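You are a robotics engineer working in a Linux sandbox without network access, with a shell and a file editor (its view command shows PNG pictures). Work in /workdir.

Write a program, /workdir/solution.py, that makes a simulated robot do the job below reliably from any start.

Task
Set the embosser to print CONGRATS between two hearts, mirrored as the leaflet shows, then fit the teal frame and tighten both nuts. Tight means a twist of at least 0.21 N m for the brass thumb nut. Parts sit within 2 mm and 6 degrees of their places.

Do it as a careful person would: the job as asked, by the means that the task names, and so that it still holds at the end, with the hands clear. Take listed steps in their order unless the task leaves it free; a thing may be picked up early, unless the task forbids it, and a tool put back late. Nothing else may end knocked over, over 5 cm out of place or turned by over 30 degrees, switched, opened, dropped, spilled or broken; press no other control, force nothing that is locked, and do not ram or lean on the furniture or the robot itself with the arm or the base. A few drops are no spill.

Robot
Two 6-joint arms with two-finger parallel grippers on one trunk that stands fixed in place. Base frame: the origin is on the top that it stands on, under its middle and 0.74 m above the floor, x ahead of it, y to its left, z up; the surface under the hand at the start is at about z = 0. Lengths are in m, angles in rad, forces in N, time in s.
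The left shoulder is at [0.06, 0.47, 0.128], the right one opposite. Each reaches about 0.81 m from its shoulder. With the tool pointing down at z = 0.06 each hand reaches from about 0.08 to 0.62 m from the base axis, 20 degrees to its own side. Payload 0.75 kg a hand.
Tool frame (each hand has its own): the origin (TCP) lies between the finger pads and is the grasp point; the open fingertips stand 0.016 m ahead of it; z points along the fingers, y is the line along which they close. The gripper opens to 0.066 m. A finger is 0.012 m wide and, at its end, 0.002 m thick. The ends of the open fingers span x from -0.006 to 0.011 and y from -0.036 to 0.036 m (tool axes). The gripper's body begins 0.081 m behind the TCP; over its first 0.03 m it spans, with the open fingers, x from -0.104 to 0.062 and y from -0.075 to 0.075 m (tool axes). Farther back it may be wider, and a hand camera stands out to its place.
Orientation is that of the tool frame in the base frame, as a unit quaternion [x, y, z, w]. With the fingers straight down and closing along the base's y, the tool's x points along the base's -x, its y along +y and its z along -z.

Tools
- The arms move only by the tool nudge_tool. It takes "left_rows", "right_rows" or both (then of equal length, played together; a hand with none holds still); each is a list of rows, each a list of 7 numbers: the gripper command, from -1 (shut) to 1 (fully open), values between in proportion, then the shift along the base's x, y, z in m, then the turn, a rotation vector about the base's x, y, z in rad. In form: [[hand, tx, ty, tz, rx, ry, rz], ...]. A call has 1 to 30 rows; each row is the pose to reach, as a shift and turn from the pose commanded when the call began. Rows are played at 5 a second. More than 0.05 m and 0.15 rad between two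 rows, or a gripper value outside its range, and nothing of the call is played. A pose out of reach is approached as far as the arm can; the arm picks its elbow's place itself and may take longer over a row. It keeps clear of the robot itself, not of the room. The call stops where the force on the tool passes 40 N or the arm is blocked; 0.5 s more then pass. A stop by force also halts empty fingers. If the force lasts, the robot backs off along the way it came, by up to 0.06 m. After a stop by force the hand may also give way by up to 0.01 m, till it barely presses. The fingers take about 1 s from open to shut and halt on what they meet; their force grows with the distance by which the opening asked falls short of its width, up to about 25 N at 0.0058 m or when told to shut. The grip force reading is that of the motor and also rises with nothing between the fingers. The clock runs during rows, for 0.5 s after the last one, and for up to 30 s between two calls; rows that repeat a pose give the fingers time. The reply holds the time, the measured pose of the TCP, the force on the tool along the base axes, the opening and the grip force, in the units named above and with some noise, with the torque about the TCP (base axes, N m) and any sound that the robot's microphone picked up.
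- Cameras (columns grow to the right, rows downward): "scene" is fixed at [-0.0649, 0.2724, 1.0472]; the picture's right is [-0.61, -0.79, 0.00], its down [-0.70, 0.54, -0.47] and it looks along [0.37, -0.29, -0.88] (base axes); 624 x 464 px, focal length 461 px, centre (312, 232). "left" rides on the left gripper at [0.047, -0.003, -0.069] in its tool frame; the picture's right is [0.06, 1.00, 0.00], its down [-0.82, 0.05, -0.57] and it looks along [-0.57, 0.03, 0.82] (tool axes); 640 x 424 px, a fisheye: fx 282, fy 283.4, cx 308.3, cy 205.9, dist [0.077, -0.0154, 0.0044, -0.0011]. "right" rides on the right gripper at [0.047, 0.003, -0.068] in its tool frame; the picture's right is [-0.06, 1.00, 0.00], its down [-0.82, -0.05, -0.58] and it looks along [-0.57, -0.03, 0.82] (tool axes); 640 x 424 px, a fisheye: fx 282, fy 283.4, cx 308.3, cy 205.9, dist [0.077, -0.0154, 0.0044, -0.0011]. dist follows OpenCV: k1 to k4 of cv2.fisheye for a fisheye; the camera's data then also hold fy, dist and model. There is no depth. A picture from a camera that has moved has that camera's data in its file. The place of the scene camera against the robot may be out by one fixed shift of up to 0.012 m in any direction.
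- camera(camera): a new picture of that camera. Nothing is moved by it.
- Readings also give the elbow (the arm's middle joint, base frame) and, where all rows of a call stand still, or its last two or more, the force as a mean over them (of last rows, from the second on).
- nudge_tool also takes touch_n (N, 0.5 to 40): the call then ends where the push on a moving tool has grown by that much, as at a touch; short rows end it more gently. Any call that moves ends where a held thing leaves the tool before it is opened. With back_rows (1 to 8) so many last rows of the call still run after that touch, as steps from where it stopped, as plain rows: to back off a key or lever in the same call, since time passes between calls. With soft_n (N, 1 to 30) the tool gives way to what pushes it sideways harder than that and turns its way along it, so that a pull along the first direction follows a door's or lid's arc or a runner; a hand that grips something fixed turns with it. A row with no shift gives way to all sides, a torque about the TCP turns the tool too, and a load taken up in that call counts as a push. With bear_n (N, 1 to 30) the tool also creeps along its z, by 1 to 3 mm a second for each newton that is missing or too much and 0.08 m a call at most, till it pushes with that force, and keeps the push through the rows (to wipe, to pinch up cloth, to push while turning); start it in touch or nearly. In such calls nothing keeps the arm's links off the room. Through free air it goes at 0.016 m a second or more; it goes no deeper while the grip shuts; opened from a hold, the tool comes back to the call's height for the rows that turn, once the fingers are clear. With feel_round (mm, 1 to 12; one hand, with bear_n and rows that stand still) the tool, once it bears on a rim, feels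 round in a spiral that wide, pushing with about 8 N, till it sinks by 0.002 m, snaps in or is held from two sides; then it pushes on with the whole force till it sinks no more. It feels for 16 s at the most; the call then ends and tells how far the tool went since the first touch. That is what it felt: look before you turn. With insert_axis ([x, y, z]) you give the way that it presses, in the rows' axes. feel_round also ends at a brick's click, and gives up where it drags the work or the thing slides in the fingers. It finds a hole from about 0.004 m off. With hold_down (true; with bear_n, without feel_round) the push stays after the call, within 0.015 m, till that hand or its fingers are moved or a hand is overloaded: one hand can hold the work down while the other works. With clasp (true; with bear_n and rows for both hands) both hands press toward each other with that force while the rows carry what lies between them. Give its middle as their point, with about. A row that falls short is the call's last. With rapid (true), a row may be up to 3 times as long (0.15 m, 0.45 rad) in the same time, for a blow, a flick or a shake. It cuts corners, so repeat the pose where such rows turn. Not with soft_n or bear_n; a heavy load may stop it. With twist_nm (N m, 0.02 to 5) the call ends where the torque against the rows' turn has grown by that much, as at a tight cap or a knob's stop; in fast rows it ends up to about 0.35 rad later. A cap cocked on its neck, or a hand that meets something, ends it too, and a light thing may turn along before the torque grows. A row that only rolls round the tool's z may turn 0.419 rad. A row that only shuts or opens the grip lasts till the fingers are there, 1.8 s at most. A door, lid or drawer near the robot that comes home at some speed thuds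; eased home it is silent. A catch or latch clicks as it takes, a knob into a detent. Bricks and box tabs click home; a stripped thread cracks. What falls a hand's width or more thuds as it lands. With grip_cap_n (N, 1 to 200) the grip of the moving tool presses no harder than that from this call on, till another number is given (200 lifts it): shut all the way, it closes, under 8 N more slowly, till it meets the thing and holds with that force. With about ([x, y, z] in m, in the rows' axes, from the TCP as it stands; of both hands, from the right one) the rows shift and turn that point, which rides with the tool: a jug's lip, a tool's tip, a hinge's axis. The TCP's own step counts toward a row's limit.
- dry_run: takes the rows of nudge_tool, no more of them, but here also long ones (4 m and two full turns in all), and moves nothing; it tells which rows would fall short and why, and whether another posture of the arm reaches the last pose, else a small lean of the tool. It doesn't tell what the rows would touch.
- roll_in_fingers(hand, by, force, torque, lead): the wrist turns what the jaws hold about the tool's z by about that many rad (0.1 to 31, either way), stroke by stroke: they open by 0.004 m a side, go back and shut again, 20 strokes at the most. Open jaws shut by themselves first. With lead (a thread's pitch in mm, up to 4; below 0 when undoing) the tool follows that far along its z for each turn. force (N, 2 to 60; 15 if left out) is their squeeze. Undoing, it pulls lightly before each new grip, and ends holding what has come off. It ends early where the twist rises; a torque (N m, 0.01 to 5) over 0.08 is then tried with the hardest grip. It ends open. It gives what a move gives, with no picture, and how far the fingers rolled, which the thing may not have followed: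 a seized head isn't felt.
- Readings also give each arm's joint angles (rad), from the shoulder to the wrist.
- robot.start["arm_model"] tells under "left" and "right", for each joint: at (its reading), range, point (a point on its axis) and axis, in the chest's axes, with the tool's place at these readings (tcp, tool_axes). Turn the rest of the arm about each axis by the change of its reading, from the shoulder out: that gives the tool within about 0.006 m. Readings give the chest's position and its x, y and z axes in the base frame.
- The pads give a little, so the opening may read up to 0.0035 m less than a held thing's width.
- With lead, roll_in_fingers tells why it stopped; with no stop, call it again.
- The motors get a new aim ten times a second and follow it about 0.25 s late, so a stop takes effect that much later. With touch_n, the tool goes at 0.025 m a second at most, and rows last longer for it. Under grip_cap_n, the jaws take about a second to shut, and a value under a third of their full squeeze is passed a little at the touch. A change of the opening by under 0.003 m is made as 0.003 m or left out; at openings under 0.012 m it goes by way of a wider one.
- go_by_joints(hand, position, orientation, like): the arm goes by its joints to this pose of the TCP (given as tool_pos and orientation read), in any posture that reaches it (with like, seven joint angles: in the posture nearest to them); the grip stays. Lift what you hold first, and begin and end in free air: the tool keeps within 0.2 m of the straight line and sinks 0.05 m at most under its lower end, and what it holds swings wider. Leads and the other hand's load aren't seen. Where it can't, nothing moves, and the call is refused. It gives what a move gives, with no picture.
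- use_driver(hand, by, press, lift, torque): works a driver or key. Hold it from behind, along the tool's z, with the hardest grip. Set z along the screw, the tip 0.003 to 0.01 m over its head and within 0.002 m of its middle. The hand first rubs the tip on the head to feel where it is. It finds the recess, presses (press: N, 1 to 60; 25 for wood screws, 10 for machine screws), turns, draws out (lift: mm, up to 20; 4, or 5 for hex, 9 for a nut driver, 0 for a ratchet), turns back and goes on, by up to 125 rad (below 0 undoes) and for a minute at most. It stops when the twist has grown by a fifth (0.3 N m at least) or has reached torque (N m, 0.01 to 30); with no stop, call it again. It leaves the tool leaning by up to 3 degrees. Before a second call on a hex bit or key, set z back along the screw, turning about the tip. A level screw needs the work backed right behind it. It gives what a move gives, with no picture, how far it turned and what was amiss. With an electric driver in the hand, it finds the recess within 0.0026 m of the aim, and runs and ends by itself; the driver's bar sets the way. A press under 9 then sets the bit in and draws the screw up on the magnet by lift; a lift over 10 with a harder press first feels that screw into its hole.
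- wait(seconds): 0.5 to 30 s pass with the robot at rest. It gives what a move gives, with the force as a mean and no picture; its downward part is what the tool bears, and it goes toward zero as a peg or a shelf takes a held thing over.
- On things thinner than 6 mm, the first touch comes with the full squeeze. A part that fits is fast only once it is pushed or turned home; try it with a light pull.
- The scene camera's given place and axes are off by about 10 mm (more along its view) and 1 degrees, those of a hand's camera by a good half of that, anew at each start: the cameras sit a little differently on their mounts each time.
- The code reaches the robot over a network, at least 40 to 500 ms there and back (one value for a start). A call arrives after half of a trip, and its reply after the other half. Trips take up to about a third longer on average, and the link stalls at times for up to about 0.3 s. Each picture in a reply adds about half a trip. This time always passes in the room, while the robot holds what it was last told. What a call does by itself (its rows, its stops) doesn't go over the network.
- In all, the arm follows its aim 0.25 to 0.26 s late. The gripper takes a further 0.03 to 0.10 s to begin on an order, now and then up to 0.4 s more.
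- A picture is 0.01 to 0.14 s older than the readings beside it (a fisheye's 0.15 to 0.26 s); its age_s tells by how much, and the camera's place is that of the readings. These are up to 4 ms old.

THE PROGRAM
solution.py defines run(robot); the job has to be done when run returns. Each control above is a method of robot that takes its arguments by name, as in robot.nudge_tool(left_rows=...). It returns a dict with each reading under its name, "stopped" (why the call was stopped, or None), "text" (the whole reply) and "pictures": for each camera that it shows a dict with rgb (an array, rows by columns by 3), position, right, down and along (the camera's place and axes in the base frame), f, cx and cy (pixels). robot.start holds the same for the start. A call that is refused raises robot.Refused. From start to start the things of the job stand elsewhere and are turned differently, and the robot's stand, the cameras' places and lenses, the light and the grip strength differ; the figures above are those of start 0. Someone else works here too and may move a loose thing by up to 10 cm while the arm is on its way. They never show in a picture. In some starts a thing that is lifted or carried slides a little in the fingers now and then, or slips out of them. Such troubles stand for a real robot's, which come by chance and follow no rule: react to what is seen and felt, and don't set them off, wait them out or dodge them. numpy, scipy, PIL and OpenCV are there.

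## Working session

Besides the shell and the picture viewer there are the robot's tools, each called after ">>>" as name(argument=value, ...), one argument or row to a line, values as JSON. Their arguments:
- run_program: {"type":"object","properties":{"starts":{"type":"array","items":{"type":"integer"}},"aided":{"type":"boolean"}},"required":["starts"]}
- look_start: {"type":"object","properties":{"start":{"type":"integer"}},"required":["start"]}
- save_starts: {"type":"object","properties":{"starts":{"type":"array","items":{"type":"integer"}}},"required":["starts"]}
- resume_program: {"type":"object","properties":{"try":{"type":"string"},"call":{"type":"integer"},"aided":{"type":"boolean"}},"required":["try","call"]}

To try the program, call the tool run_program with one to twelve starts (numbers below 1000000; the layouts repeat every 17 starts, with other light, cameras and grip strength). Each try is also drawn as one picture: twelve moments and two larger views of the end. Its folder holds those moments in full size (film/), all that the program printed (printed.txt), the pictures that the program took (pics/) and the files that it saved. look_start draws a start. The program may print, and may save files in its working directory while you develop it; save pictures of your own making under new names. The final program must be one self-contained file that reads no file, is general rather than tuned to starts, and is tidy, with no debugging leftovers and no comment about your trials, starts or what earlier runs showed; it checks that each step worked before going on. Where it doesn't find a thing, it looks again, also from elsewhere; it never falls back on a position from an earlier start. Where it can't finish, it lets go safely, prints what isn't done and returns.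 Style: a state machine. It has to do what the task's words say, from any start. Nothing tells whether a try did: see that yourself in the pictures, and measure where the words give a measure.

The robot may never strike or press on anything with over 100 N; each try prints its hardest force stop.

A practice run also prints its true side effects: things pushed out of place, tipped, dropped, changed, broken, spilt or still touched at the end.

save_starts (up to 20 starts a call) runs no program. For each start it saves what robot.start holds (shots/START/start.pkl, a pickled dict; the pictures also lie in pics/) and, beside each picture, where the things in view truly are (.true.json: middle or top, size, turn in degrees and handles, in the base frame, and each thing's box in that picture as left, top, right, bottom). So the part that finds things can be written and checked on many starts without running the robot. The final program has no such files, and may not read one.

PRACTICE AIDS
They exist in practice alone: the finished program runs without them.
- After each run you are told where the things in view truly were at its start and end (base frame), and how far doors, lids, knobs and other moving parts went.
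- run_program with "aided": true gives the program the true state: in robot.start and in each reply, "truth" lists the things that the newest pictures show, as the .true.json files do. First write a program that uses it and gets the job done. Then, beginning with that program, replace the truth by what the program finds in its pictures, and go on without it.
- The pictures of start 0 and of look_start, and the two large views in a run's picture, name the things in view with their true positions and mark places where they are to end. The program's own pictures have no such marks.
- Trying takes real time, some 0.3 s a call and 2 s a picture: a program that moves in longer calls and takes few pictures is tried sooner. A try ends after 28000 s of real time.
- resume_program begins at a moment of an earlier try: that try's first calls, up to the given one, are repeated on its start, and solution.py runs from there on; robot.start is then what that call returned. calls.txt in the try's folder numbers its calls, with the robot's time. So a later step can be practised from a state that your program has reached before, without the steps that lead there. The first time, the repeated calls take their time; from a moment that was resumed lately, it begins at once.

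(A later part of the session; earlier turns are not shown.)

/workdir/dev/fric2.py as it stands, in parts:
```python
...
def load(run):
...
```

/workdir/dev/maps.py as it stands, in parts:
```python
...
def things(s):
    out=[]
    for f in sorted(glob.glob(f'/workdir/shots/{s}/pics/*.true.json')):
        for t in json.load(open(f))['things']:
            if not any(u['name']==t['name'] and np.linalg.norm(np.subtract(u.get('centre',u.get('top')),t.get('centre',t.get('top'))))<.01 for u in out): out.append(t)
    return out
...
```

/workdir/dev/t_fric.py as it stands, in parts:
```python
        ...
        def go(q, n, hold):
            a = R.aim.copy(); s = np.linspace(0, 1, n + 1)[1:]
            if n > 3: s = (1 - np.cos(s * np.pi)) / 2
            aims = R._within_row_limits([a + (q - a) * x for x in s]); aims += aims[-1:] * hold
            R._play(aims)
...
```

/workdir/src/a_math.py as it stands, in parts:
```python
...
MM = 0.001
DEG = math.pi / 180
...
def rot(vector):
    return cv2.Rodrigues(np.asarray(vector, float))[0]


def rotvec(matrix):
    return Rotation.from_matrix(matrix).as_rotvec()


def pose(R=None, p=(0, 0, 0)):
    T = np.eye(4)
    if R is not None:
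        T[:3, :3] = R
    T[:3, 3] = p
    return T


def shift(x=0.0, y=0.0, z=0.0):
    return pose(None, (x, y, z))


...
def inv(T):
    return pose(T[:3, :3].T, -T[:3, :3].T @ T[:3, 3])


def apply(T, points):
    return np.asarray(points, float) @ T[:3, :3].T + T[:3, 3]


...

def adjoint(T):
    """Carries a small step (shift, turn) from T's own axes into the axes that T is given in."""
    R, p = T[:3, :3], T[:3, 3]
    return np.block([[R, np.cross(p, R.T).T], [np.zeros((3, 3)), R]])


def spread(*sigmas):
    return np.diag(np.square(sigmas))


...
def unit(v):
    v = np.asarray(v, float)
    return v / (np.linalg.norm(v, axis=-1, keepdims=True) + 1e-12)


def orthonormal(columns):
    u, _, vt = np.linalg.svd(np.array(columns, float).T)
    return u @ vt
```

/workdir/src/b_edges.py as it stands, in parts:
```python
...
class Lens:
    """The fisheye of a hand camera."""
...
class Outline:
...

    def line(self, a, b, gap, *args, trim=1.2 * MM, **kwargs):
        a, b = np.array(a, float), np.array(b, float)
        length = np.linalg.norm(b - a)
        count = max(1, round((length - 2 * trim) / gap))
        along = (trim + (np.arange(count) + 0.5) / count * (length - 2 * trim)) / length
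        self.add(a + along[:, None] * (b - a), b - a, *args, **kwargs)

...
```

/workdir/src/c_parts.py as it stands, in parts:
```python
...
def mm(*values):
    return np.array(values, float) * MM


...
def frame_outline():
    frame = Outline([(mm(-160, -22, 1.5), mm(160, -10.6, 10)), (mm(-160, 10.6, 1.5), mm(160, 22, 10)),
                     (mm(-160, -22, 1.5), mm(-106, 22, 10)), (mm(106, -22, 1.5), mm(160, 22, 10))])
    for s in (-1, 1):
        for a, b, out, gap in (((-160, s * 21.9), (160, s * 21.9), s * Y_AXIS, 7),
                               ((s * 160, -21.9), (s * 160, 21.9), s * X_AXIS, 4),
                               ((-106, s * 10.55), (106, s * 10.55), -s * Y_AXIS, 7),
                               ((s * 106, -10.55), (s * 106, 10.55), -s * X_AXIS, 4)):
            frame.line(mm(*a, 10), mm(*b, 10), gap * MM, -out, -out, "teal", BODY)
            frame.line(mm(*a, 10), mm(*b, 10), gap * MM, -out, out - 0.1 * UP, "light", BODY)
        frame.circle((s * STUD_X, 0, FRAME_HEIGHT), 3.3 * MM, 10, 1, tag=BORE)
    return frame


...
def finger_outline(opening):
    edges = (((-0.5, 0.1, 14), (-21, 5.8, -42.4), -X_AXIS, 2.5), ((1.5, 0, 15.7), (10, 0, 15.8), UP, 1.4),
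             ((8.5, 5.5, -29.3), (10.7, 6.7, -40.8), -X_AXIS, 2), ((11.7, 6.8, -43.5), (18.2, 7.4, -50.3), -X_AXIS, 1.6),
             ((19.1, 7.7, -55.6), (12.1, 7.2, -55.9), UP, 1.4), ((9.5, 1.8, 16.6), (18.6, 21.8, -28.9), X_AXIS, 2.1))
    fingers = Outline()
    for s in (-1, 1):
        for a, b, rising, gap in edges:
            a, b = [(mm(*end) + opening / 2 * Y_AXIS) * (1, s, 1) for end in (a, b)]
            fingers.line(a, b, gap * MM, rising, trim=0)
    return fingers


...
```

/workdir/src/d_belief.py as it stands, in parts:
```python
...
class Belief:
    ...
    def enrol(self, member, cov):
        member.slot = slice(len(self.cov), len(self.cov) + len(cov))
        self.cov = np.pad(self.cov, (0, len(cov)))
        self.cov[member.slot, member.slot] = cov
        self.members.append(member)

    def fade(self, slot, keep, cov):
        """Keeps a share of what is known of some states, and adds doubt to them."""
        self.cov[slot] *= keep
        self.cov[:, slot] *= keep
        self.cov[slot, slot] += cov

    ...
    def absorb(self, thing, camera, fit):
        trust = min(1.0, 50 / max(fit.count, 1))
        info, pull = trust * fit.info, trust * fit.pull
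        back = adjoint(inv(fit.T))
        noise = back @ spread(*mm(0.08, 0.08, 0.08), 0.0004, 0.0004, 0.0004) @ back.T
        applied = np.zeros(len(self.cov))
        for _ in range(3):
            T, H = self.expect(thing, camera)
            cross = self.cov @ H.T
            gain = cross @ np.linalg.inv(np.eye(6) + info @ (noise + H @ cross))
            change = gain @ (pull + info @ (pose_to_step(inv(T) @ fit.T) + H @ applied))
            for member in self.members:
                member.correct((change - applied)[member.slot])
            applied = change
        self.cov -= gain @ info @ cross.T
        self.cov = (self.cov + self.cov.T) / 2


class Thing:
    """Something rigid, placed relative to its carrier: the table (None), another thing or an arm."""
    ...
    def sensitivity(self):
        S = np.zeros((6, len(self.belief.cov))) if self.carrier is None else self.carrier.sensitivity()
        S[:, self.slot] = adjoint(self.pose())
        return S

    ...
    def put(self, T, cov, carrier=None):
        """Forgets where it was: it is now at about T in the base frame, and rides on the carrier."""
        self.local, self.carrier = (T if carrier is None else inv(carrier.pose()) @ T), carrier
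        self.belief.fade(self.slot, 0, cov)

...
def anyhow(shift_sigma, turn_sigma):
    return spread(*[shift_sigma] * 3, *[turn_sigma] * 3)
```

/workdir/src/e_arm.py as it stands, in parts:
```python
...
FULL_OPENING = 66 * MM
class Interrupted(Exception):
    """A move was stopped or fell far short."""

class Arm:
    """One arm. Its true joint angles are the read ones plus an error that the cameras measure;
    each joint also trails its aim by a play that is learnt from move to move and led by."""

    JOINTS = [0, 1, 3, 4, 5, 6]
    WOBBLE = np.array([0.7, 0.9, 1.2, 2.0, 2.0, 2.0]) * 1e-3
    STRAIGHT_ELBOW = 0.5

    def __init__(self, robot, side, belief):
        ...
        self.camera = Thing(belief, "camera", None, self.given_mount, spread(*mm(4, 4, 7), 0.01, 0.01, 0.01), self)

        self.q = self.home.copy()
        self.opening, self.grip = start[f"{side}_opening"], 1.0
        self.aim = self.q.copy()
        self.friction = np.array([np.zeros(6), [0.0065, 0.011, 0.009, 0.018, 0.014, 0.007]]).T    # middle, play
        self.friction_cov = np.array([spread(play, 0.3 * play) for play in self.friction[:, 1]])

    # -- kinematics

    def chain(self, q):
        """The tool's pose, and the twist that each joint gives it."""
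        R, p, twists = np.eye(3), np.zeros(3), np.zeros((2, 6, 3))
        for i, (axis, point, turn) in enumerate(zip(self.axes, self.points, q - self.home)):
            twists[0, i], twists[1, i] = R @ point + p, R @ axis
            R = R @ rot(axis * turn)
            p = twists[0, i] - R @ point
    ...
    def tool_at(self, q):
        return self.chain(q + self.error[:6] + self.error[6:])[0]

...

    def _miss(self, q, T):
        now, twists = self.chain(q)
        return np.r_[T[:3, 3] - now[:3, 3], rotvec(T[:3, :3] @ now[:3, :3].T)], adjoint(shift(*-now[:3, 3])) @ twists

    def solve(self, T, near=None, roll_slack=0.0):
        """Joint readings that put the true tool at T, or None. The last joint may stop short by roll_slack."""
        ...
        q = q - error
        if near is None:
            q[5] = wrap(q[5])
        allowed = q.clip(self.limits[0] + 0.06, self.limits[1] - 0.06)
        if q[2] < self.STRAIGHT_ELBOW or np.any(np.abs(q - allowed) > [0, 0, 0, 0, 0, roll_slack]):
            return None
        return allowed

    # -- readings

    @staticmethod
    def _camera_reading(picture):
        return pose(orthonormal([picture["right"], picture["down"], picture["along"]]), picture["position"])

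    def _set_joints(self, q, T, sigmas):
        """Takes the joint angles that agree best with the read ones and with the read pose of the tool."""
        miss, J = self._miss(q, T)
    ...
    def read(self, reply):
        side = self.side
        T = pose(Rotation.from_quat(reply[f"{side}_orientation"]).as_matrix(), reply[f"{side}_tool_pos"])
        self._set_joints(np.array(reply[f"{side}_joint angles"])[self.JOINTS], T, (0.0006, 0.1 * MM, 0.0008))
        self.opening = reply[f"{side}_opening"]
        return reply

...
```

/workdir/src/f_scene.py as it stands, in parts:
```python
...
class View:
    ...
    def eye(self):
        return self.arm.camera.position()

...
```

```bash
cd /workdir && cat > dev/fric4.py <<'E'
exec(open('/workdir/dev/fric2.py').read().split("if __name__")[0])
A,out=load('007_start2')
for a,b in zip(out,out[1:]): print(len(b['aims']),'daim',((b['aims'][-1]-a['aims'][-1])*1e3).round().astype(int),'lag',((b['aims'][-1]-b['q'])*1e3).round().astype(int),'dq',((b['q']-a['q'])*1e3).round().astype(int), 'dp',((b['T'][:3,3]-a['T'][:3,3])*1e3).round(1))
E
python3 dev/fric4.py | sed 's/  */ /g'
```

```text
home vs read [-0.103 -0.212 -0.298 1.098 -0.497 -0.139]
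mount by read [-1.136 0.462 0.451 1.258 -1.738 -1.69 ] model vs read [-0.021 -0.032 0.009 -0.208 0.037 1.137]
mount by read [-1.102 0.496 0.95 0.931 -1.192 -0.857] model vs read [ 0.058 0.032 0.095 -0.771 -0.438 0.287]
mount by read [-1.087 0.43 0.506 1.244 -0.809 0.779] model vs read [-0.036 -0.46 -0.327 1.057 -0.979 -2.917]
mount by read [-1.057 0.298 0.519 0.406 -1.093 -0.032] model vs read [-0.046 -0.628 0.192 0.662 -0.515 -1.491]
8 daim [40 40 40 40 40 40] lag [ -4 -1 3 20 -15 -9] dq [33 38 43 40 41 42] dp [-29.1 -0.4 -30.5]
2 daim [-4 -9 -7 -2 -2 -5] lag [ -8 -10 -4 20 -18 -14] dq [ 0 0 0 -2 1 0] dp [ 0. -0.3 -0.1]
2 daim [ 0 0 0 7 -3 -1] lag [ -8 -10 -2 22 -21 -15] dq [ 0 0 -2 5 0 0] dp [-0.4 0.6 0.2]
2 daim [ 0 0 0 -15 7 2] lag [ -8 -10 -2 15 -13 -14] dq [ 0 0 0 -8 -1 1] dp [ 1.2 -0.8 0.1]
2 daim [ 0 0 0 7 -10 -2] lag [ -8 -10 -2 24 -21 -17] dq [ 0 0 0 -2 -2 0] dp [0.5 0.4 0.2]
2 daim [ 0 0 0 -3 6 9] lag [ -8 -10 -2 16 -15 -7] dq [0 0 0 5 0 0] dp [-0.4 0.6 0. ]
2 daim [ 0 0 0 0 -5 0] lag [ -8 -10 -2 16 -15 -8] dq [ 0 0 0 0 -5 0] dp [0.6 0.7 0.2]
2 daim [ 0 0 0 8 7 -1] lag [ -8 -10 -2 22 -16 -14] dq [0 0 0 2 8 6] dp [-1.3 -0.9 0.1]
2 daim [ 0 0 0 -11 0 -1] lag [ -8 -10 -1 12 -16 -15] dq [ 0 0 -1 -2 0 0] dp [0.2 0. 0.1]
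2 daim [ 0 0 0 7 -2 -2] lag [ -8 -10 -1 20 -18 -17] dq [0 0 0 0 0 0] dp [0. 0. 0.1]
2 daim [ 0 0 0 4 -5 1] lag [ -8 -10 -1 19 -18 -16] dq [ 0 0 0 5 -5 0] dp [-0.1 1.4 -0.1]
2 daim [ 0 0 0 1 11 -5] lag [ -8 -10 -1 21 -12 -21] dq [ 0 0 0 -1 5 0] dp [-0.4 -1.4 0.1]
2 daim [ 0 0 0 -2 -1 -3] lag [ -8 -10 -1 19 -13 -23] dq [ 0 0 0 0 0 -2] dp [-0.1 0. 0. ]
2 daim [ 0 0 0 4 -11 3] lag [ -8 -10 -1 18 -19 -14] dq [ 0 0 0 5 -5 -5] dp [0. 1.7 0. ]
2 daim [ 0 0 0 -15 8 7] lag [ -8 -10 -1 15 -15 -7] dq [ 0 0 0 -12 5 0] dp [ 1.3 -2. 0.2]
2 daim [ 0 0 0 4 2 -11] lag [ -8 -10 -1 20 -11 -19] dq [ 0 0 0 -2 -3 0] dp [0.5 0.3 0. ]
2 daim [ 0 0 0 -1 -6 2] lag [ -8 -10 -1 19 -19 -17] dq [0 0 0 0 2 0] dp [-0.2 -0.2 0. ]
2 daim [ 0 0 0 -3 -2 2] lag [ -8 -10 -1 17 -21 -15] dq [0 0 0 0 0 0] dp [0.2 0. 0.1]
2 daim [ 0 0 0 12 6 0] lag [ -8 -10 -1 23 -15 -15] dq [0 0 0 5 0 0] dp [-1. 0.8 0.2]
2 daim [ 0 0 0 -6 -2 -4] lag [ -8 -10 -1 17 -14 -17] dq [ 0 0 0 0 -2 -2] dp [0.3 0.2 0. ]
2 daim [ 0 0 0 -4 -5 9] lag [ -8 -10 -1 13 -19 -8] dq [0 0 0 0 0 0] dp [ 0.1 -0.1 0.1]
2 daim [ 0 0 0 6 7 -5] lag [ -8 -8 -1 18 -12 -13] dq [ 0 -2 0 0 0 0] dp [ 0. -0.1 0. ]
5 daim [ 0 0 0 -1 -3 -1] lag [ -8 -8 -1 17 -16 -14] dq [0 0 0 0 0 0] dp [0. 0. 0.]
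5 daim [ 0 0 0 -1 -2 3] lag [ -8 -8 -1 19 -18 -13] dq [ 0 0 0 -2 0 2] dp [0. 0.1 0.1]
5 daim [0 0 0 7 5 5] lag [ -8 -8 -1 20 -13 -8] dq [0 0 0 6 0 1] dp [-0.6 0.4 0.1]
5 daim [ 0 0 0 -4 -6 -13] lag [ -8 -8 -1 17 -16 -20] dq [ 0 0 0 -2 -4 -1] dp [ 0.4 0. -0.3]
5 daim [0 0 0 4 5 0] lag [ -8 -8 -1 20 -18 -20] dq [0 0 0 2 7 0] dp [-1.1 -0.3 0.2]
5 daim [ 0 0 0 1 -6 9] lag [ -8 -8 -1 21 -14 -10] dq [ 0 0 0 0 -10 0] dp [1.3 1.4 0.2]
5 daim [0 0 0 0 4 4] lag [ -8 -8 -1 21 -15 -13] dq [0 0 0 0 5 7] dp [-0.6 -1. -0.1]
5 daim [ 0 0 0 -9 0 -1] lag [ -8 -8 -1 12 -15 -15] dq [0 0 0 0 0 1] dp [0. 0.1 0. ]
5 daim [ 0 0 0 1 4 -9] lag [ -8 -8 -1 17 -16 -21] dq [ 0 0 0 -4 5 -3] dp [-0.2 -1. 0.2]
5 daim [ 0 0 0 2 5 -2] lag [ -8 -8 -1 19 -10 -22] dq [0 0 0 0 0 0] dp [ 0. -0.1 0. ]
5 daim [ 0 0 0 7 -15 0] lag [ -8 -8 -1 21 -18 -15] dq [ 0 0 0 5 -8 -7] dp [0.2 1.9 0. ]
5 daim [ 0 0 0 -5 13 5] lag [ -8 -8 -1 19 -8 -10] dq [ 0 0 0 -3 3 0] dp [-0.1 -1.1 -0.1]
5 daim [ 0 0 0 -3 -7 -2] lag [ -8 -8 -1 17 -19 -12] dq [0 0 0 0 4 0] dp [-0.4 -0.5 0. ]
5 daim [ 0 0 0 -1 7 2] lag [ -8 -8 -1 18 -17 -10] dq [ 0 0 0 -2 5 0] dp [-0.1 -1. 0. ]
5 daim [ 0 0 0 -2 0 -6] lag [ -8 -8 -1 16 -17 -16] dq [0 0 0 0 0 0] dp [0.1 0.1 0.1]
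5 daim [ 0 0 0 8 -4 6] lag [ -8 -8 -1 20 -24 -12] dq [0 0 0 4 2 2] dp [-0.6 0.4 0. ]
5 daim [ 0 0 0 -3 -6 5] lag [ -8 -8 -1 17 -15 -12] dq [ 0 0 0 0 -14 5] dp [1.7 2.1 0.2]
5 daim [ 0 0 0 2 2 -13] lag [ -8 -8 1 19 -19 -20] dq [ 0 0 -2 0 5 -5] dp [-0.8 -0.8 0. ]
5 daim [ 0 0 0 -3 3 13] lag [ -8 -8 1 20 -21 -12] dq [ 0 0 0 -4 5 5] dp [-0.3 -1. 0.2]
5 daim [ 0 0 0 5 8 -15] lag [ -8 -8 1 21 -18 -22] dq [ 0 0 0 4 5 -5] dp [-0.9 -0.4 0.2]
5 daim [ 0 0 0 -2 -17 -2] lag [ -8 -8 1 19 -23 -19] dq [ 0 0 0 0 -12 -4] dp [1.7 2. 0. ]
5 daim [ 0 0 0 2 14 -9] lag [ -8 -8 1 19 -16 -19] dq [ 0 0 0 3 7 -10] dp [-1.3 -0.7 -0.1]
5 daim [ 0 0 0 -11 -23 2] lag [ -8 -8 1 20 -23 -13] dq [ 0 0 0 -12 -16 -4] dp [3.5 1. 0. ]
5 daim [ 0 0 0 20 12 -2] lag [ -8 -8 1 21 -15 -13] dq [ 0 0 0 19 4 -2] dp [-3.1 1.9 0.1]
5 daim [ 0 0 0 3 17 13] lag [ -8 -8 1 22 -12 -8] dq [ 0 0 0 2 14 7] dp [-2.2 -2. -0.2]
5 daim [ 0 0 0 -4 -13 -10] lag [ -8 -8 1 20 -21 -18] dq [ 0 0 0 -2 -4 0] dp [0.7 0.1 0. ]
5 daim [ 0 0 0 -30 2 0] lag [ -8 -8 1 13 -16 -14] dq [ 0 0 0 -23 -3 -3] dp [ 3.9 -2.2 0.4]
5 daim [ 0 0 0 28 13 33] lag [ -8 -8 1 21 -16 -9] dq [ 0 0 0 20 12 28] dp [-4.1 0.6 -0.1]
5 daim [ 0 0 0 -31 -29 2] lag [ -8 -8 1 16 -21 -9] dq [ 0 0 0 -27 -23 2] dp [6.7 0.4 0.1]
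5 daim [ 0 0 0 29 0 -32] lag [ -8 -8 3 26 -18 -23] dq [ 0 0 -2 20 -3 -18] dp [-2.4 3. -0.2]
5 daim [ 0 0 0 -10 14 16] lag [ -8 -8 3 19 -16 -12] dq [ 0 0 0 -4 12 5] dp [-1. -2.3 0.3]
5 daim [ 0 0 0 -18 -2 -1] lag [ -8 -8 3 14 -18 -15] dq [ 0 0 0 -12 0 2] dp [ 1.7 -1.5 -0.2]
5 daim [ 0 18 0 18 5 -2] lag [ -8 -1 3 25 -15 -17] dq [ 0 11 0 7 2 0] dp [-1.2 0.3 -4.8]
5 daim [ 0 -33 0 0 0 0] lag [ -8 -24 1 22 -20 -17] dq [ 0 -9 2 3 5 0] dp [-1.5 -0.2 3.9]
5 daim [ 0 30 0 0 0 0] lag [ -8 2 3 22 -17 -17] dq [ 0 4 -2 0 -3 0] dp [ 0.8 1. -1.4]
5 daim [ 0 -37 0 0 0 0] lag [ -8 -19 1 20 -18 -17] dq [ 0 -16 2 2 1 0] dp [-0.6 -0.5 6.8]
5 daim [ 0 40 0 0 0 0] lag [ -8 4 1 20 -15 -17] dq [ 0 17 0 0 -3 0] dp [ 0.3 0.8 -7.8]
5 daim [ 0 -36 0 0 0 0] lag [ -8 -25 1 20 -18 -17] dq [ 0 -8 0 0 3 0] dp [-0.1 -1. 3.8]
5 daim [ 0 31 0 0 0 0] lag [ -8 3 1 20 -17 -17] dq [ 0 3 0 0 -1 0] dp [ 0. 0.4 -1.4]
5 daim [ 0 -25 0 0 0 0] lag [ -8 -22 1 20 -18 -17] dq [0 0 0 0 1 0] dp [-0.3 -0.4 -0.1]
5 daim [ 0 27 0 0 0 0] lag [ -8 0 1 20 -17 -17] dq [ 0 4 0 0 -1 0] dp [ 0.3 0.6 -1.3]
5 daim [ 0 -27 0 0 0 0] lag [ -8 -21 1 20 -17 -17] dq [ 0 -6 0 0 0 0] dp [ 0.1 -0.1 2. ]
5 daim [ 0 35 0 0 0 0] lag [ -8 1 3 20 -15 -17] dq [ 0 13 -2 0 -2 0] dp [-0.1 0.1 -5.1]
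5 daim [ 0 -34 0 0 0 0] lag [ -8 -19 1 20 -18 -17] dq [ 0 -14 2 0 3 0] dp [-0.1 -0.4 5.7]
5 daim [ 0 28 0 0 0 0] lag [ -8 6 1 18 -13 -17] dq [ 0 3 0 2 -5 0] dp [ 0.3 0.8 -1.2]
5 daim [ 0 -28 0 0 0 0] lag [ -8 -22 1 20 -18 -17] dq [ 0 0 0 -2 5 0] dp [-0.5 -1.4 -0.3]
5 daim [ 0 31 0 0 0 0] lag [ -8 4 1 18 -15 -17] dq [ 0 5 0 2 -3 0] dp [ 0.2 1. -2.1]
5 daim [ 0 -31 0 0 0 0] lag [ -8 -20 1 20 -17 -17] dq [ 0 -7 0 -2 2 0] dp [-0.2 -0.4 2.6]
5 daim [ 5 12 0 0 0 0] lag [ -7 -8 1 20 -15 -17] dq [ 4 0 0 0 -2 0] dp [-0.5 1.1 0.4]
5 daim [-11 0 0 0 0 0] lag [-14 -8 -2 20 -10 -12] dq [-4 0 3 0 -5 -5] dp [ 1.4 -0.9 -0.6]
5 daim [12 0 0 0 0 0] lag [ -5 -7 -2 20 -15 -14] dq [ 4 -1 0 0 5 2] dp [-2.1 0.4 0.3]
5 daim [-16 0 0 0 0 0] lag [-12 -7 -2 20 -13 -14] dq [-9 0 0 0 -2 0] dp [ 3.2 -2.2 -0.2]
5 daim [20 0 0 0 0 0] lag [ -9 -7 -2 20 -17 -14] dq [16 0 0 0 4 0] dp [-5.3 3.5 0. ]
5 daim [-18 0 0 0 0 0] lag [-12 -7 -2 16 -15 -14] dq [-14 0 0 4 -2 0] dp [ 3.9 -2.9 -0.1]
5 daim [14 0 0 0 0 0] lag [ -5 -7 -2 18 -13 -14] dq [ 7 0 0 -2 -2 0] dp [-1.6 1.9 0.3]
5 daim [-18 0 0 0 0 0] lag [-14 -7 -2 22 -17 -14] dq [-9 0 0 -4 4 0] dp [ 2.7 -3. 0. ]
5 daim [21 0 0 0 0 0] lag [ -5 -7 -2 18 -17 -14] dq [12 0 0 4 0 0] dp [-4.3 3.7 0.2]
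5 daim [-16 0 0 0 0 0] lag [-11 -7 -1 18 -17 -14] dq [-10 0 -1 0 0 0] dp [ 3.6 -2.7 -0.1]
5 daim [17 0 0 0 0 0] lag [ -7 -7 -1 22 -13 -15] dq [12 0 0 -4 -4 1] dp [-2.9 3.1 0.1]
5 daim [-21 0 0 0 0 0] lag [-12 -7 -1 18 -18 -15] dq [-16 0 0 4 5 0] dp [ 4.1 -4.3 0. ]
5 daim [17 0 0 0 0 0] lag [ -4 -7 -1 20 -15 -15] dq [ 9 0 0 -2 -3 0] dp [-2.4 2.3 0.2]
5 daim [-16 0 0 0 0 0] lag [ -8 -7 -1 18 -20 -14] dq [-12 0 0 2 5 -1] dp [ 2.8 -3.3 -0.2]
5 daim [16 0 0 0 0 0] lag [ -6 -7 -1 20 -15 -19] dq [14 0 0 -2 -5 5] dp [-3.8 4.2 0.2]
5 daim [-13 0 0 0 0 0] lag [-14 -7 -1 20 -15 -14] dq [-5 0 0 0 0 -5] dp [ 2.1 -1.9 0. ]
1 daim [0 0 0 1 1 2] lag [-12 -7 -1 19 -19 -14] dq [-2 0 0 2 5 1] dp [-0.5 -0.5 0. ]
1 daim [0 0 0 2 2 1] lag [-12 -7 -1 21 -17 -12] dq [0 0 0 0 0 0] dp [0.1 0. 0. ]
1 daim [0 0 0 1 2 2] lag [-12 -7 -1 22 -16 -10] dq [ 0 0 0 0 0 -1] dp [ 0.2 -0.1 0.2]
1 daim [0 0 0 2 2 2] lag [-12 -7 -1 24 -14 -9] dq [0 0 0 0 0 1] dp [0. 0. 0.]
1 daim [0 0 0 2 2 1] lag [-12 -7 -1 23 -17 -8] dq [0 0 0 2 4 0] dp [-0.9 -0.2 -0.2]
1 daim [0 0 0 1 2 2] lag [-12 -7 -1 25 -15 -6] dq [0 0 0 0 0 0] dp [0. 0. 0.]
1 daim [0 0 0 1 1 1] lag [-12 -7 -1 25 -17 -14] dq [0 0 0 1 3 9] dp [-0.5 -0.4 0.1]
1 daim [0 0 0 2 2 2] lag [-12 -7 -1 27 -15 -12] dq [0 0 0 0 0 0] dp [0.1 0. 0.1]
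1 daim [0 0 0 2 2 1] lag [-12 -7 1 26 -14 -11] dq [ 0 0 -2 2 0 0] dp [0. 0. 0.]
1 daim [0 0 0 1 2 2] lag [-12 -7 1 19 -17 -11] dq [0 0 0 9 5 2] dp [-1.9 0.6 -0.1]
1 daim [0 0 0 1 1 1] lag [-10 -7 1 20 -16 -10] dq [-2 0 0 0 0 0] dp [ 0.1 -0.1 0. ]
1 daim [0 0 0 2 2 2] lag [-10 -7 1 22 -14 -8] dq [0 0 0 0 0 0] dp [0. 0. 0.1]
1 daim [0 0 0 1 1 2] lag [-10 -8 1 21 -18 -7] dq [0 1 0 2 5 0] dp [-1. -0.7 -0.1]
1 daim [0 0 0 2 2 2] lag [-10 -8 1 23 -16 -5] dq [0 0 0 0 0 0] dp [0.1 0. 0.1]
1 daim [0 0 0 1 2 2] lag [-10 -8 1 24 -15 -6] dq [0 0 0 0 0 2] dp [0. 0. 0.]
1 daim [0 0 0 1 2 2] lag [-10 -8 1 25 -19 -12] dq [0 0 0 1 6 8] dp [-0.8 -0.4 0.2]
1 daim [ 0 0 0 -1 -2 -2] lag [-10 -8 3 19 -21 -14] dq [ 0 0 -2 4 0 0] dp [-0.4 0.5 0. ]
1 daim [ 0 0 0 -1 -2 -2] lag [-10 -8 3 18 -22 -15] dq [0 0 0 0 0 0] dp [ 0. -0.1 0. ]
1 daim [ 0 0 0 -2 -2 -2] lag [-10 -8 3 18 -18 -17] dq [ 0 0 0 -2 -6 0] dp [ 0.7 0.4 -0.1]
1 daim [ 0 0 0 -1 -1 -2] lag [-10 -8 3 17 -19 -18] dq [0 0 0 0 0 0] dp [0. 0. 0.]
1 daim [ 0 0 0 -2 -2 -2] lag [-10 -8 3 17 -18 -17] dq [ 0 0 0 -2 -3 -3] dp [0.9 0.7 0.1]
1 daim [ 0 0 0 -1 -1 -1] lag [-10 -8 1 16 -19 -18] dq [0 0 2 0 0 0] dp [ 0. 0. -0.1]
1 daim [ 0 0 0 -1 -2 -2] lag [-10 -8 3 14 -21 -18] dq [ 0 0 -2 0 0 -2] dp [0.1 0. 0.1]
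1 daim [ 0 0 0 -2 -2 -2] lag [-10 -8 3 14 -17 -14] dq [ 0 0 0 -1 -5 -5] dp [ 0.8 0.1 -0.2]
1 daim [ 0 0 0 -1 -2 -2] lag [-10 -8 1 12 -19 -14] dq [ 0 0 2 0 0 -2] dp [0.2 0.1 0. ]
1 daim [ 0 0 0 -2 -2 -1] lag [-10 -8 1 11 -20 -15] dq [0 0 0 0 0 0] dp [ 0. -0.1 0. ]
1 daim [ 0 0 0 -1 -1 -2] lag [-10 -8 1 20 -15 -17] dq [ 0 0 0 -11 -7 0] dp [2.6 0. 0. ]
1 daim [ 0 0 0 -1 -1 -1] lag [-10 -8 1 19 -16 -18] dq [0 0 0 0 0 0] dp [ 0. 0. -0.1]
1 daim [ 0 0 0 -2 -2 -2] lag [-10 -8 1 17 -18 -20] dq [0 0 0 0 0 0] dp [-0.1 -0.1 0.1]
1 daim [ 0 0 0 -1 -2 -2] lag [-10 -8 1 16 -19 -19] dq [ 0 0 0 0 0 -2] dp [0. 0. 0.]
1 daim [ 0 0 0 -2 -2 -2] lag [-10 -8 1 16 -17 -18] dq [ 0 0 0 -2 -4 -3] dp [0.7 0.6 0.1]
1 daim [ 0 0 0 -2 -2 -2] lag [-10 -8 1 15 -17 -17] dq [ 0 0 0 0 -1 -2] dp [0.1 0. 0. ]
```

```bash
cd /workdir && python3 - <<'E'
import re
s=open('src/e_arm.py').read()
head=s[:s.index('class Arm:')]
kin=s[s.index('    # -- kinematics'):s.index('    # -- readings')]
new=head+'''class Drive:
    """How an arm's joints trail their aims: by a sag under gravity, and by a play against the way they go.

    It is learnt from move to move, together with the offset between the true aim and the one reckoned here.
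    """

    SAG = np.array([0, 0.04, 0.03, 0.01, 0.02, 0])
    PLAY = np.array([4.2, 9.5, 7.3, 2.3, 1.6, 5.4]) * 1e-3
    SCATTER = np.array([1.8, 2.0, 1.8, 2.5, 2.8, 2.8]) * 1e-3

    def __init__(self):
        self.bias, self.play = np.zeros(6), self.PLAY.copy()
        self.cov = spread(*mm(3, 3, 3), 0.008, 0.008, 0.008, *self.SCATTER * 1.5, *self.PLAY / 6)

    def lead(self, J, way=0):
        return self.SAG * J[2] + self.bias + way * self.play

    def doubt_aim(self, sigma):
        self.cov[:6], self.cov[:, :6] = 0, 0
        self.cov[:6, :6] = anyhow(sigma, 3 * sigma)

    def learn(self, T, J, lag, way, travel):
        """Takes the lag after a free move; gives the change that the reckoned aim needs."""
        self.cov[6:12, 6:12] += spread(*self.SCATTER) * min(0.03 + travel, 1)
        offset = np.linalg.solve(J, np.block([[np.eye(3), np.zeros((3, 3))], [np.zeros((3, 3)), T[:3, :3]]]))
        moved = way != 0
        H = np.hstack([offset, np.eye(6), np.diag(way)])[moved]
        gain = self.cov @ H.T @ np.linalg.inv(H @ self.cov @ H.T + spread(*self.SCATTER[moved]))
        change = gain @ (lag - self.lead(J, way))[moved]
        self.cov -= gain @ H @ self.cov
        self.bias += change[6:12]
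        self.play += change[12:]
        return -offset @ change[:6]


class Arm:
    """One arm. Its true joint angles are the read ones plus an error that the cameras measure."""

    JOINTS = [0, 1, 3, 4, 5, 6]
    SHOULDER, WRIST = [1], [3, 4, 5]
    WOBBLE = np.array([0.7, 0.9, 1.2, 2.0, 2.0, 2.0]) * 1e-3
    STRAIGHT_ELBOW = 0.5

    def __init__(self, robot, side, belief):
        self.robot, self.side, self.belief = robot, side, belief
        start, model = robot.start, robot.start["arm_model"][side]
        chest = pose(orthonormal(start["chest axes"]), start["chest position"])
        self.home = np.array(model["at"])[self.JOINTS]
        self.limits = np.array(model["range"])[self.JOINTS].T
        self.points = apply(chest, np.array(model["point"])[self.JOINTS])
        self.axes = unit(np.array(model["axis"])[self.JOINTS] @ chest[:3, :3].T)
        self.home_pose = chest @ pose(orthonormal(model["tool_axes"]), model["tcp"])
        self.shoulder = self.points[1]

        self.error = np.zeros(12)           # a lasting part, and a part that changes with the posture
        belief.enrol(self, spread(*np.array([1.2, 1.2, 1.5, 3, 3, 4]) * DEG, *self.WOBBLE))
        picture = start["pictures"][side]
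        self.lens = Lens(picture)
        given = pose(orthonormal([picture["right"], picture["down"], picture["along"]]), picture["position"])
        self.camera = Thing(belief, "camera", None, inv(self.home_pose) @ given,
                            spread(*mm(4, 4, 7), 0.01, 0.01, 0.01), self)

        self.q = self.home.copy()
        self.opening, self.grip = start[f"{side}_opening"], 1.0
        self.drive = Drive()
        self.aim = self.q + self.drive.lead(self.jacobian(self.q)[1])

'''+kin.replace('''    def _miss(self, q, T):
        now, twists = self.chain(q)
        return np.r_[T[:3, 3] - now[:3, 3], rotvec(T[:3, :3] @ now[:3, :3].T)], adjoint(shift(*-now[:3, 3])) @ twists
''','''    def jacobian(self, q):
        T, twists = self.chain(q)
        return T, adjoint(shift(*-T[:3, 3])) @ twists

    def _miss(self, q, T):
        now, J = self.jacobian(q)
        return gap(now, T), J
''')+'''    def fine_step(self, now, goal):
        """The turns of shoulder and wrist that take a held pose to the goal's place and heading,
        and the shift and turn that the wrist contributes."""
        J = (adjoint(shift(*-now[:3, 3])) @ self.sensitivity()[:, self.slot])[[0, 1, 2, 5], :6]
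        step = np.zeros(6)
        step[self.SHOULDER + self.WRIST] = np.linalg.solve(J[:, self.SHOULDER + self.WRIST], gap(now, goal)[[0, 1, 2, 5]])
        return step, J[:, self.WRIST] @ step[self.WRIST]

    # -- readings

    def read(self, reply):
        """Takes the joint angles that agree best with the read ones and with the read pose of the tool."""
        side = self.side
        q = np.array(reply[f"{side}_joint angles"])[self.JOINTS]
        miss, J = self._miss(q, pose(Rotation.from_quat(reply[f"{side}_orientation"]).as_matrix(),
                                     reply[f"{side}_tool_pos"]))
        weighted = J.T / np.square([0.1 * MM, 0.0008]).repeat(3)
        q = q + np.linalg.solve(weighted @ J + np.eye(6) / 0.0007 ** 2, weighted @ miss)
        travel = np.abs(q - self.q) @ [1, 1, 1, 1, 1, 0.3]
        keep = math.exp(-travel / 0.5 - min(travel, 0.02))
        self.error[6:] *= keep
        self.belief.fade(slice(self.slot.start + 6, self.slot.stop), keep, (1 - keep ** 2) * spread(*self.WOBBLE))
        self.q, self.opening = q, reply[f"{side}_opening"]
        return reply

    def snap(self):
        return self.robot.camera(camera=self.side)["pictures"][self.side]["rgb"]

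    # -- moves

    def lose_aim(self):
        """After a stop, or a move of the robot's own, the aim is only known to be near the joints."""
        self.aim = self.q.copy()
        self.drive.doubt_aim(4 * MM)

    def _play(self, aims, **options):
        base, rows = self.chain(self.aim)[0], []
        for aim in aims:
            rows.append([self.grip, *gap(base, self.chain(aim)[0]).tolist()])
        reply = self.read(self.robot.nudge_tool(**{f"{self.side}_rows": rows}, **options))
        self.aim = aims[-1].copy()
        if reply["stopped"] or np.abs(self.aim - self.q).max() > 0.15:
            self.lose_aim()
            raise Interrupted(reply["stopped"] or f"the {self.side} arm fell short")
        return reply

    def _drive(self, aims, way, touching):
        before, steps = self.q, []
        for a, b in zip([self.aim] + aims, aims):
            step = gap(self.chain(a)[0], self.chain(b)[0])
            count = math.ceil(max(np.linalg.norm(step[:3]) / 0.045, np.linalg.norm(step[3:]) / 0.135, 1))
            steps += list(np.linspace(a, b, count + 1)[1:])
        steps += steps[-1:]
        for first in range(0, len(steps), 30):
            self._play(steps[first:first + 30])
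        if not touching:
            travel = np.abs(self.q - before)
            self.aim += self.drive.learn(*self.jacobian(self.q), self.aim - self.q, way * (travel > 0.002), travel.sum())

    def _paced(self, knots, speed):
        """Joint angles along the knots, one for each row, easing in and out."""
        steps = [gap(self.chain(a)[0], self.chain(b)[0]) for a, b in zip(knots, knots[1:])]
        along = np.cumsum([0] + [max(np.linalg.norm(step[:3]) / (0.2 * speed), np.linalg.norm(step[3:]) / 0.11, 1e-6)
                                 for step in steps])
        count = math.ceil(along[-1] + min(4.0, 2 * along[-1]))
        pace = np.minimum(np.minimum(np.arange(1, count + 1) / 3, (np.arange(count, 0, -1) / 4) ** 1.5), 1)
        return np.stack([np.interp(np.cumsum(pace) / pace.sum() * along[-1], along, joint)
                         for joint in np.transpose(knots)], 1)

    def follow(self, legs, speed=0.12, touching=False):
        """Goes through the legs, each a list of joint angles that leads on from the one before."""
        start, place, way, aims = self.q, self.q, np.zeros(6), []
        for leg in legs:
            for q in self._paced([start, *leg], speed):
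                driven = np.abs(q - place) > 0.0015
                way, place = np.where(driven, np.sign(q - place), way), np.where(driven, q, place)
                aims.append((q + self.drive.lead(self.jacobian(q)[1], way)).clip(*self.limits))
            start = leg[-1]
        if aims:
            self._drive(aims, way, touching)

    def turn_joints(self, step, joints, touching=False):
        """Turns only the given joints. The others are aimed at the middle of their play, where they stay put.
        A joint leaps as it breaks loose, so a short turn takes a run-up."""
        way = np.zeros(6)
        way[joints] = np.sign(step[joints]) * (np.abs(step[joints]) > 0.0016)
        J = self.jacobian(self.q)[1]
        rest = np.where(np.isin(range(6), self.WRIST), self.aim, self.q + self.drive.lead(J))
        goal = np.where(way != 0, self.q + step + self.drive.lead(J, way), rest)
        short = (way != 0) & (np.abs(step) < 0.006) & np.isin(range(6), self.WRIST)
        start = np.where(short, goal - way * 0.016, np.where(way != 0, self.q + self.drive.lead(J, way), rest))
        self._drive([start] * (1 + short.any()) + [start + share * (goal - start) for share in (0.4, 0.75, 1)],
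                    way, touching)

    def straight(self, q_from, T, roll_slack=0.2):
        """A leg on which the tool goes straight to T, or None."""
        start = self.tool_at(q_from)
        step = gap(start, T)
        count = math.ceil(max(np.linalg.norm(step[:3]) / 0.015, np.linalg.norm(step[3:]) / 0.2, 1))
        leg = [q_from]
        for share in np.arange(1, count + 1) / count:
            leg.append(self.solve(pose(rot(step[3:] * share) @ start[:3, :3], start[:3, 3] + step[:3] * share),
                                  leg[-1], roll_slack))
            if leg[-1] is None:
                return None
        return leg[1:]

    def glide(self, T, speed=0.05, touching=False):
        leg = self.straight(self.q, T)
        if leg is None:
            raise Interrupted(f"the {self.side} arm cannot reach")
        self.follow([leg], speed, touching)

    def settle(self, T, within, tries=3):
        for _ in range(tries):
            self.glide(T)
            if np.linalg.norm(gap(self.pose(), T)[:3]) < within:
                break

    def set_opening(self, opening):
        self.grip = float(np.clip(2 * opening / FULL_OPENING - 1, -1, 1))
        self._play([self.aim] * 2)
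'''
open('src/e_arm.py','w').write(new)
s=open('src/a_math.py').read()
s=s.replace('''def adjoint(T):''','''def gap(T, goal):
    """The shift and the turn, in the base's axes, from one pose to another."""
    return np.r_[goal[:3, 3] - T[:3, 3], rotvec(goal[:3, :3] @ T[:3, :3].T)]


def adjoint(T):''')
open('src/a_math.py','w').write(s)
s=open('src/b_edges.py').read()
s=s.replace("def line(self, a, b, gap, *args","def line(self, a, b, pitch, *args").replace("(length - 2 * trim) / gap","(length - 2 * trim) / pitch")
open('src/b_edges.py','w').write(s)
s=open('src/c_parts.py').read()
s=s.replace("out, gap in","out, pitch in").replace("gap * MM","pitch * MM").replace("rising, gap in","rising, pitch in")
open('src/c_parts.py','w').write(s)
s=open('src/d_belief.py').read()
s=s.replace("0.0004, 0.0004, 0.0004","0.0007, 0.0007, 0.0007")
open('src/d_belief.py','w').write(s)
E
grep -n "gap" src/b_edges.py src/c_parts.py; cat > dev/wall.py <<'E'
exec(open('/workdir/dev/maps.py').read().split("if __name__")[0])
for s in range(17):
    th=things(s); g=lambda n:[np.round(t['centre'],3).tolist() for t in th if n in t['name']]
    print(s,'rail',g('rail'),'frame',g('frame'),'leaflets',[(t['name'][:7],np.round(t['centre'][:2],3).tolist(),t['size']) for t in th if 'leaflet' in t['name']])
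E
python3 dev/wall.py; python3 dev/mont.py dev/a.png 3 1 0 shots/{0,2,3,11,14,16}/pics/000_scene.png
```

```text
0 rail [[0.312, -0.127, 0.021]] frame [[0.4, -0.142, 0.005]] leaflets [('paper c', [0.539, 0.475], [0.42, 0.193, 0.265])]
1 rail [[0.301, -0.098, 0.021]] frame [[0.387, -0.123, 0.005]] leaflets []
2 rail [[0.401, -0.161, 0.021]] frame [[0.493, -0.195, 0.005]] leaflets []
3 rail [[0.401, -0.125, 0.021]] frame [[0.5, -0.161, 0.005]] leaflets []
4 rail [[0.306, -0.111, 0.021]] frame [[0.393, -0.145, 0.005]] leaflets [('paper c', [0.539, 0.475], [0.42, 0.193, 0.265])]
5 rail [[0.344, -0.213, 0.021]] frame [[0.455, -0.178, 0.005]] leaflets []
6 rail [[0.411, -0.162, 0.021]] frame [[0.49, -0.124, 0.005]] leaflets []
7 rail [[0.355, -0.181, 0.021]] frame [[0.443, -0.195, 0.005]] leaflets []
8 rail [[0.307, -0.14, 0.021]] frame [[0.394, -0.143, 0.005]] leaflets [('paper c', [0.539, 0.475], [0.42, 0.193, 0.265])]
9 rail [[0.319, -0.17, 0.021]] frame [[0.4, -0.19, 0.005]] leaflets [('paper c', [0.539, 0.425], [0.42, 0.193, 0.265])]
10 rail [[0.358, -0.174, 0.021]] frame [[0.449, -0.186, 0.005]] leaflets []
11 rail [[0.365, -0.082, 0.021]] frame [[0.477, -0.122, 0.005]] leaflets []
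12 rail [[0.364, -0.134, 0.021]] frame [[0.443, -0.145, 0.005]] leaflets []
13 rail [[0.322, -0.154, 0.021]] frame [[0.393, -0.145, 0.005]] leaflets []
14 rail [[0.295, -0.153, 0.021]] frame [[0.398, -0.163, 0.005]] leaflets []
15 rail [[0.301, -0.255, 0.021]] frame [[0.399, -0.279, 0.005]] leaflets [('paper c', [0.539, 0.375], [0.42, 0.193, 0.265])]
16 rail [[0.403, -0.158, 0.021]] frame [[0.49, -0.159, 0.005]] leaflets []
```

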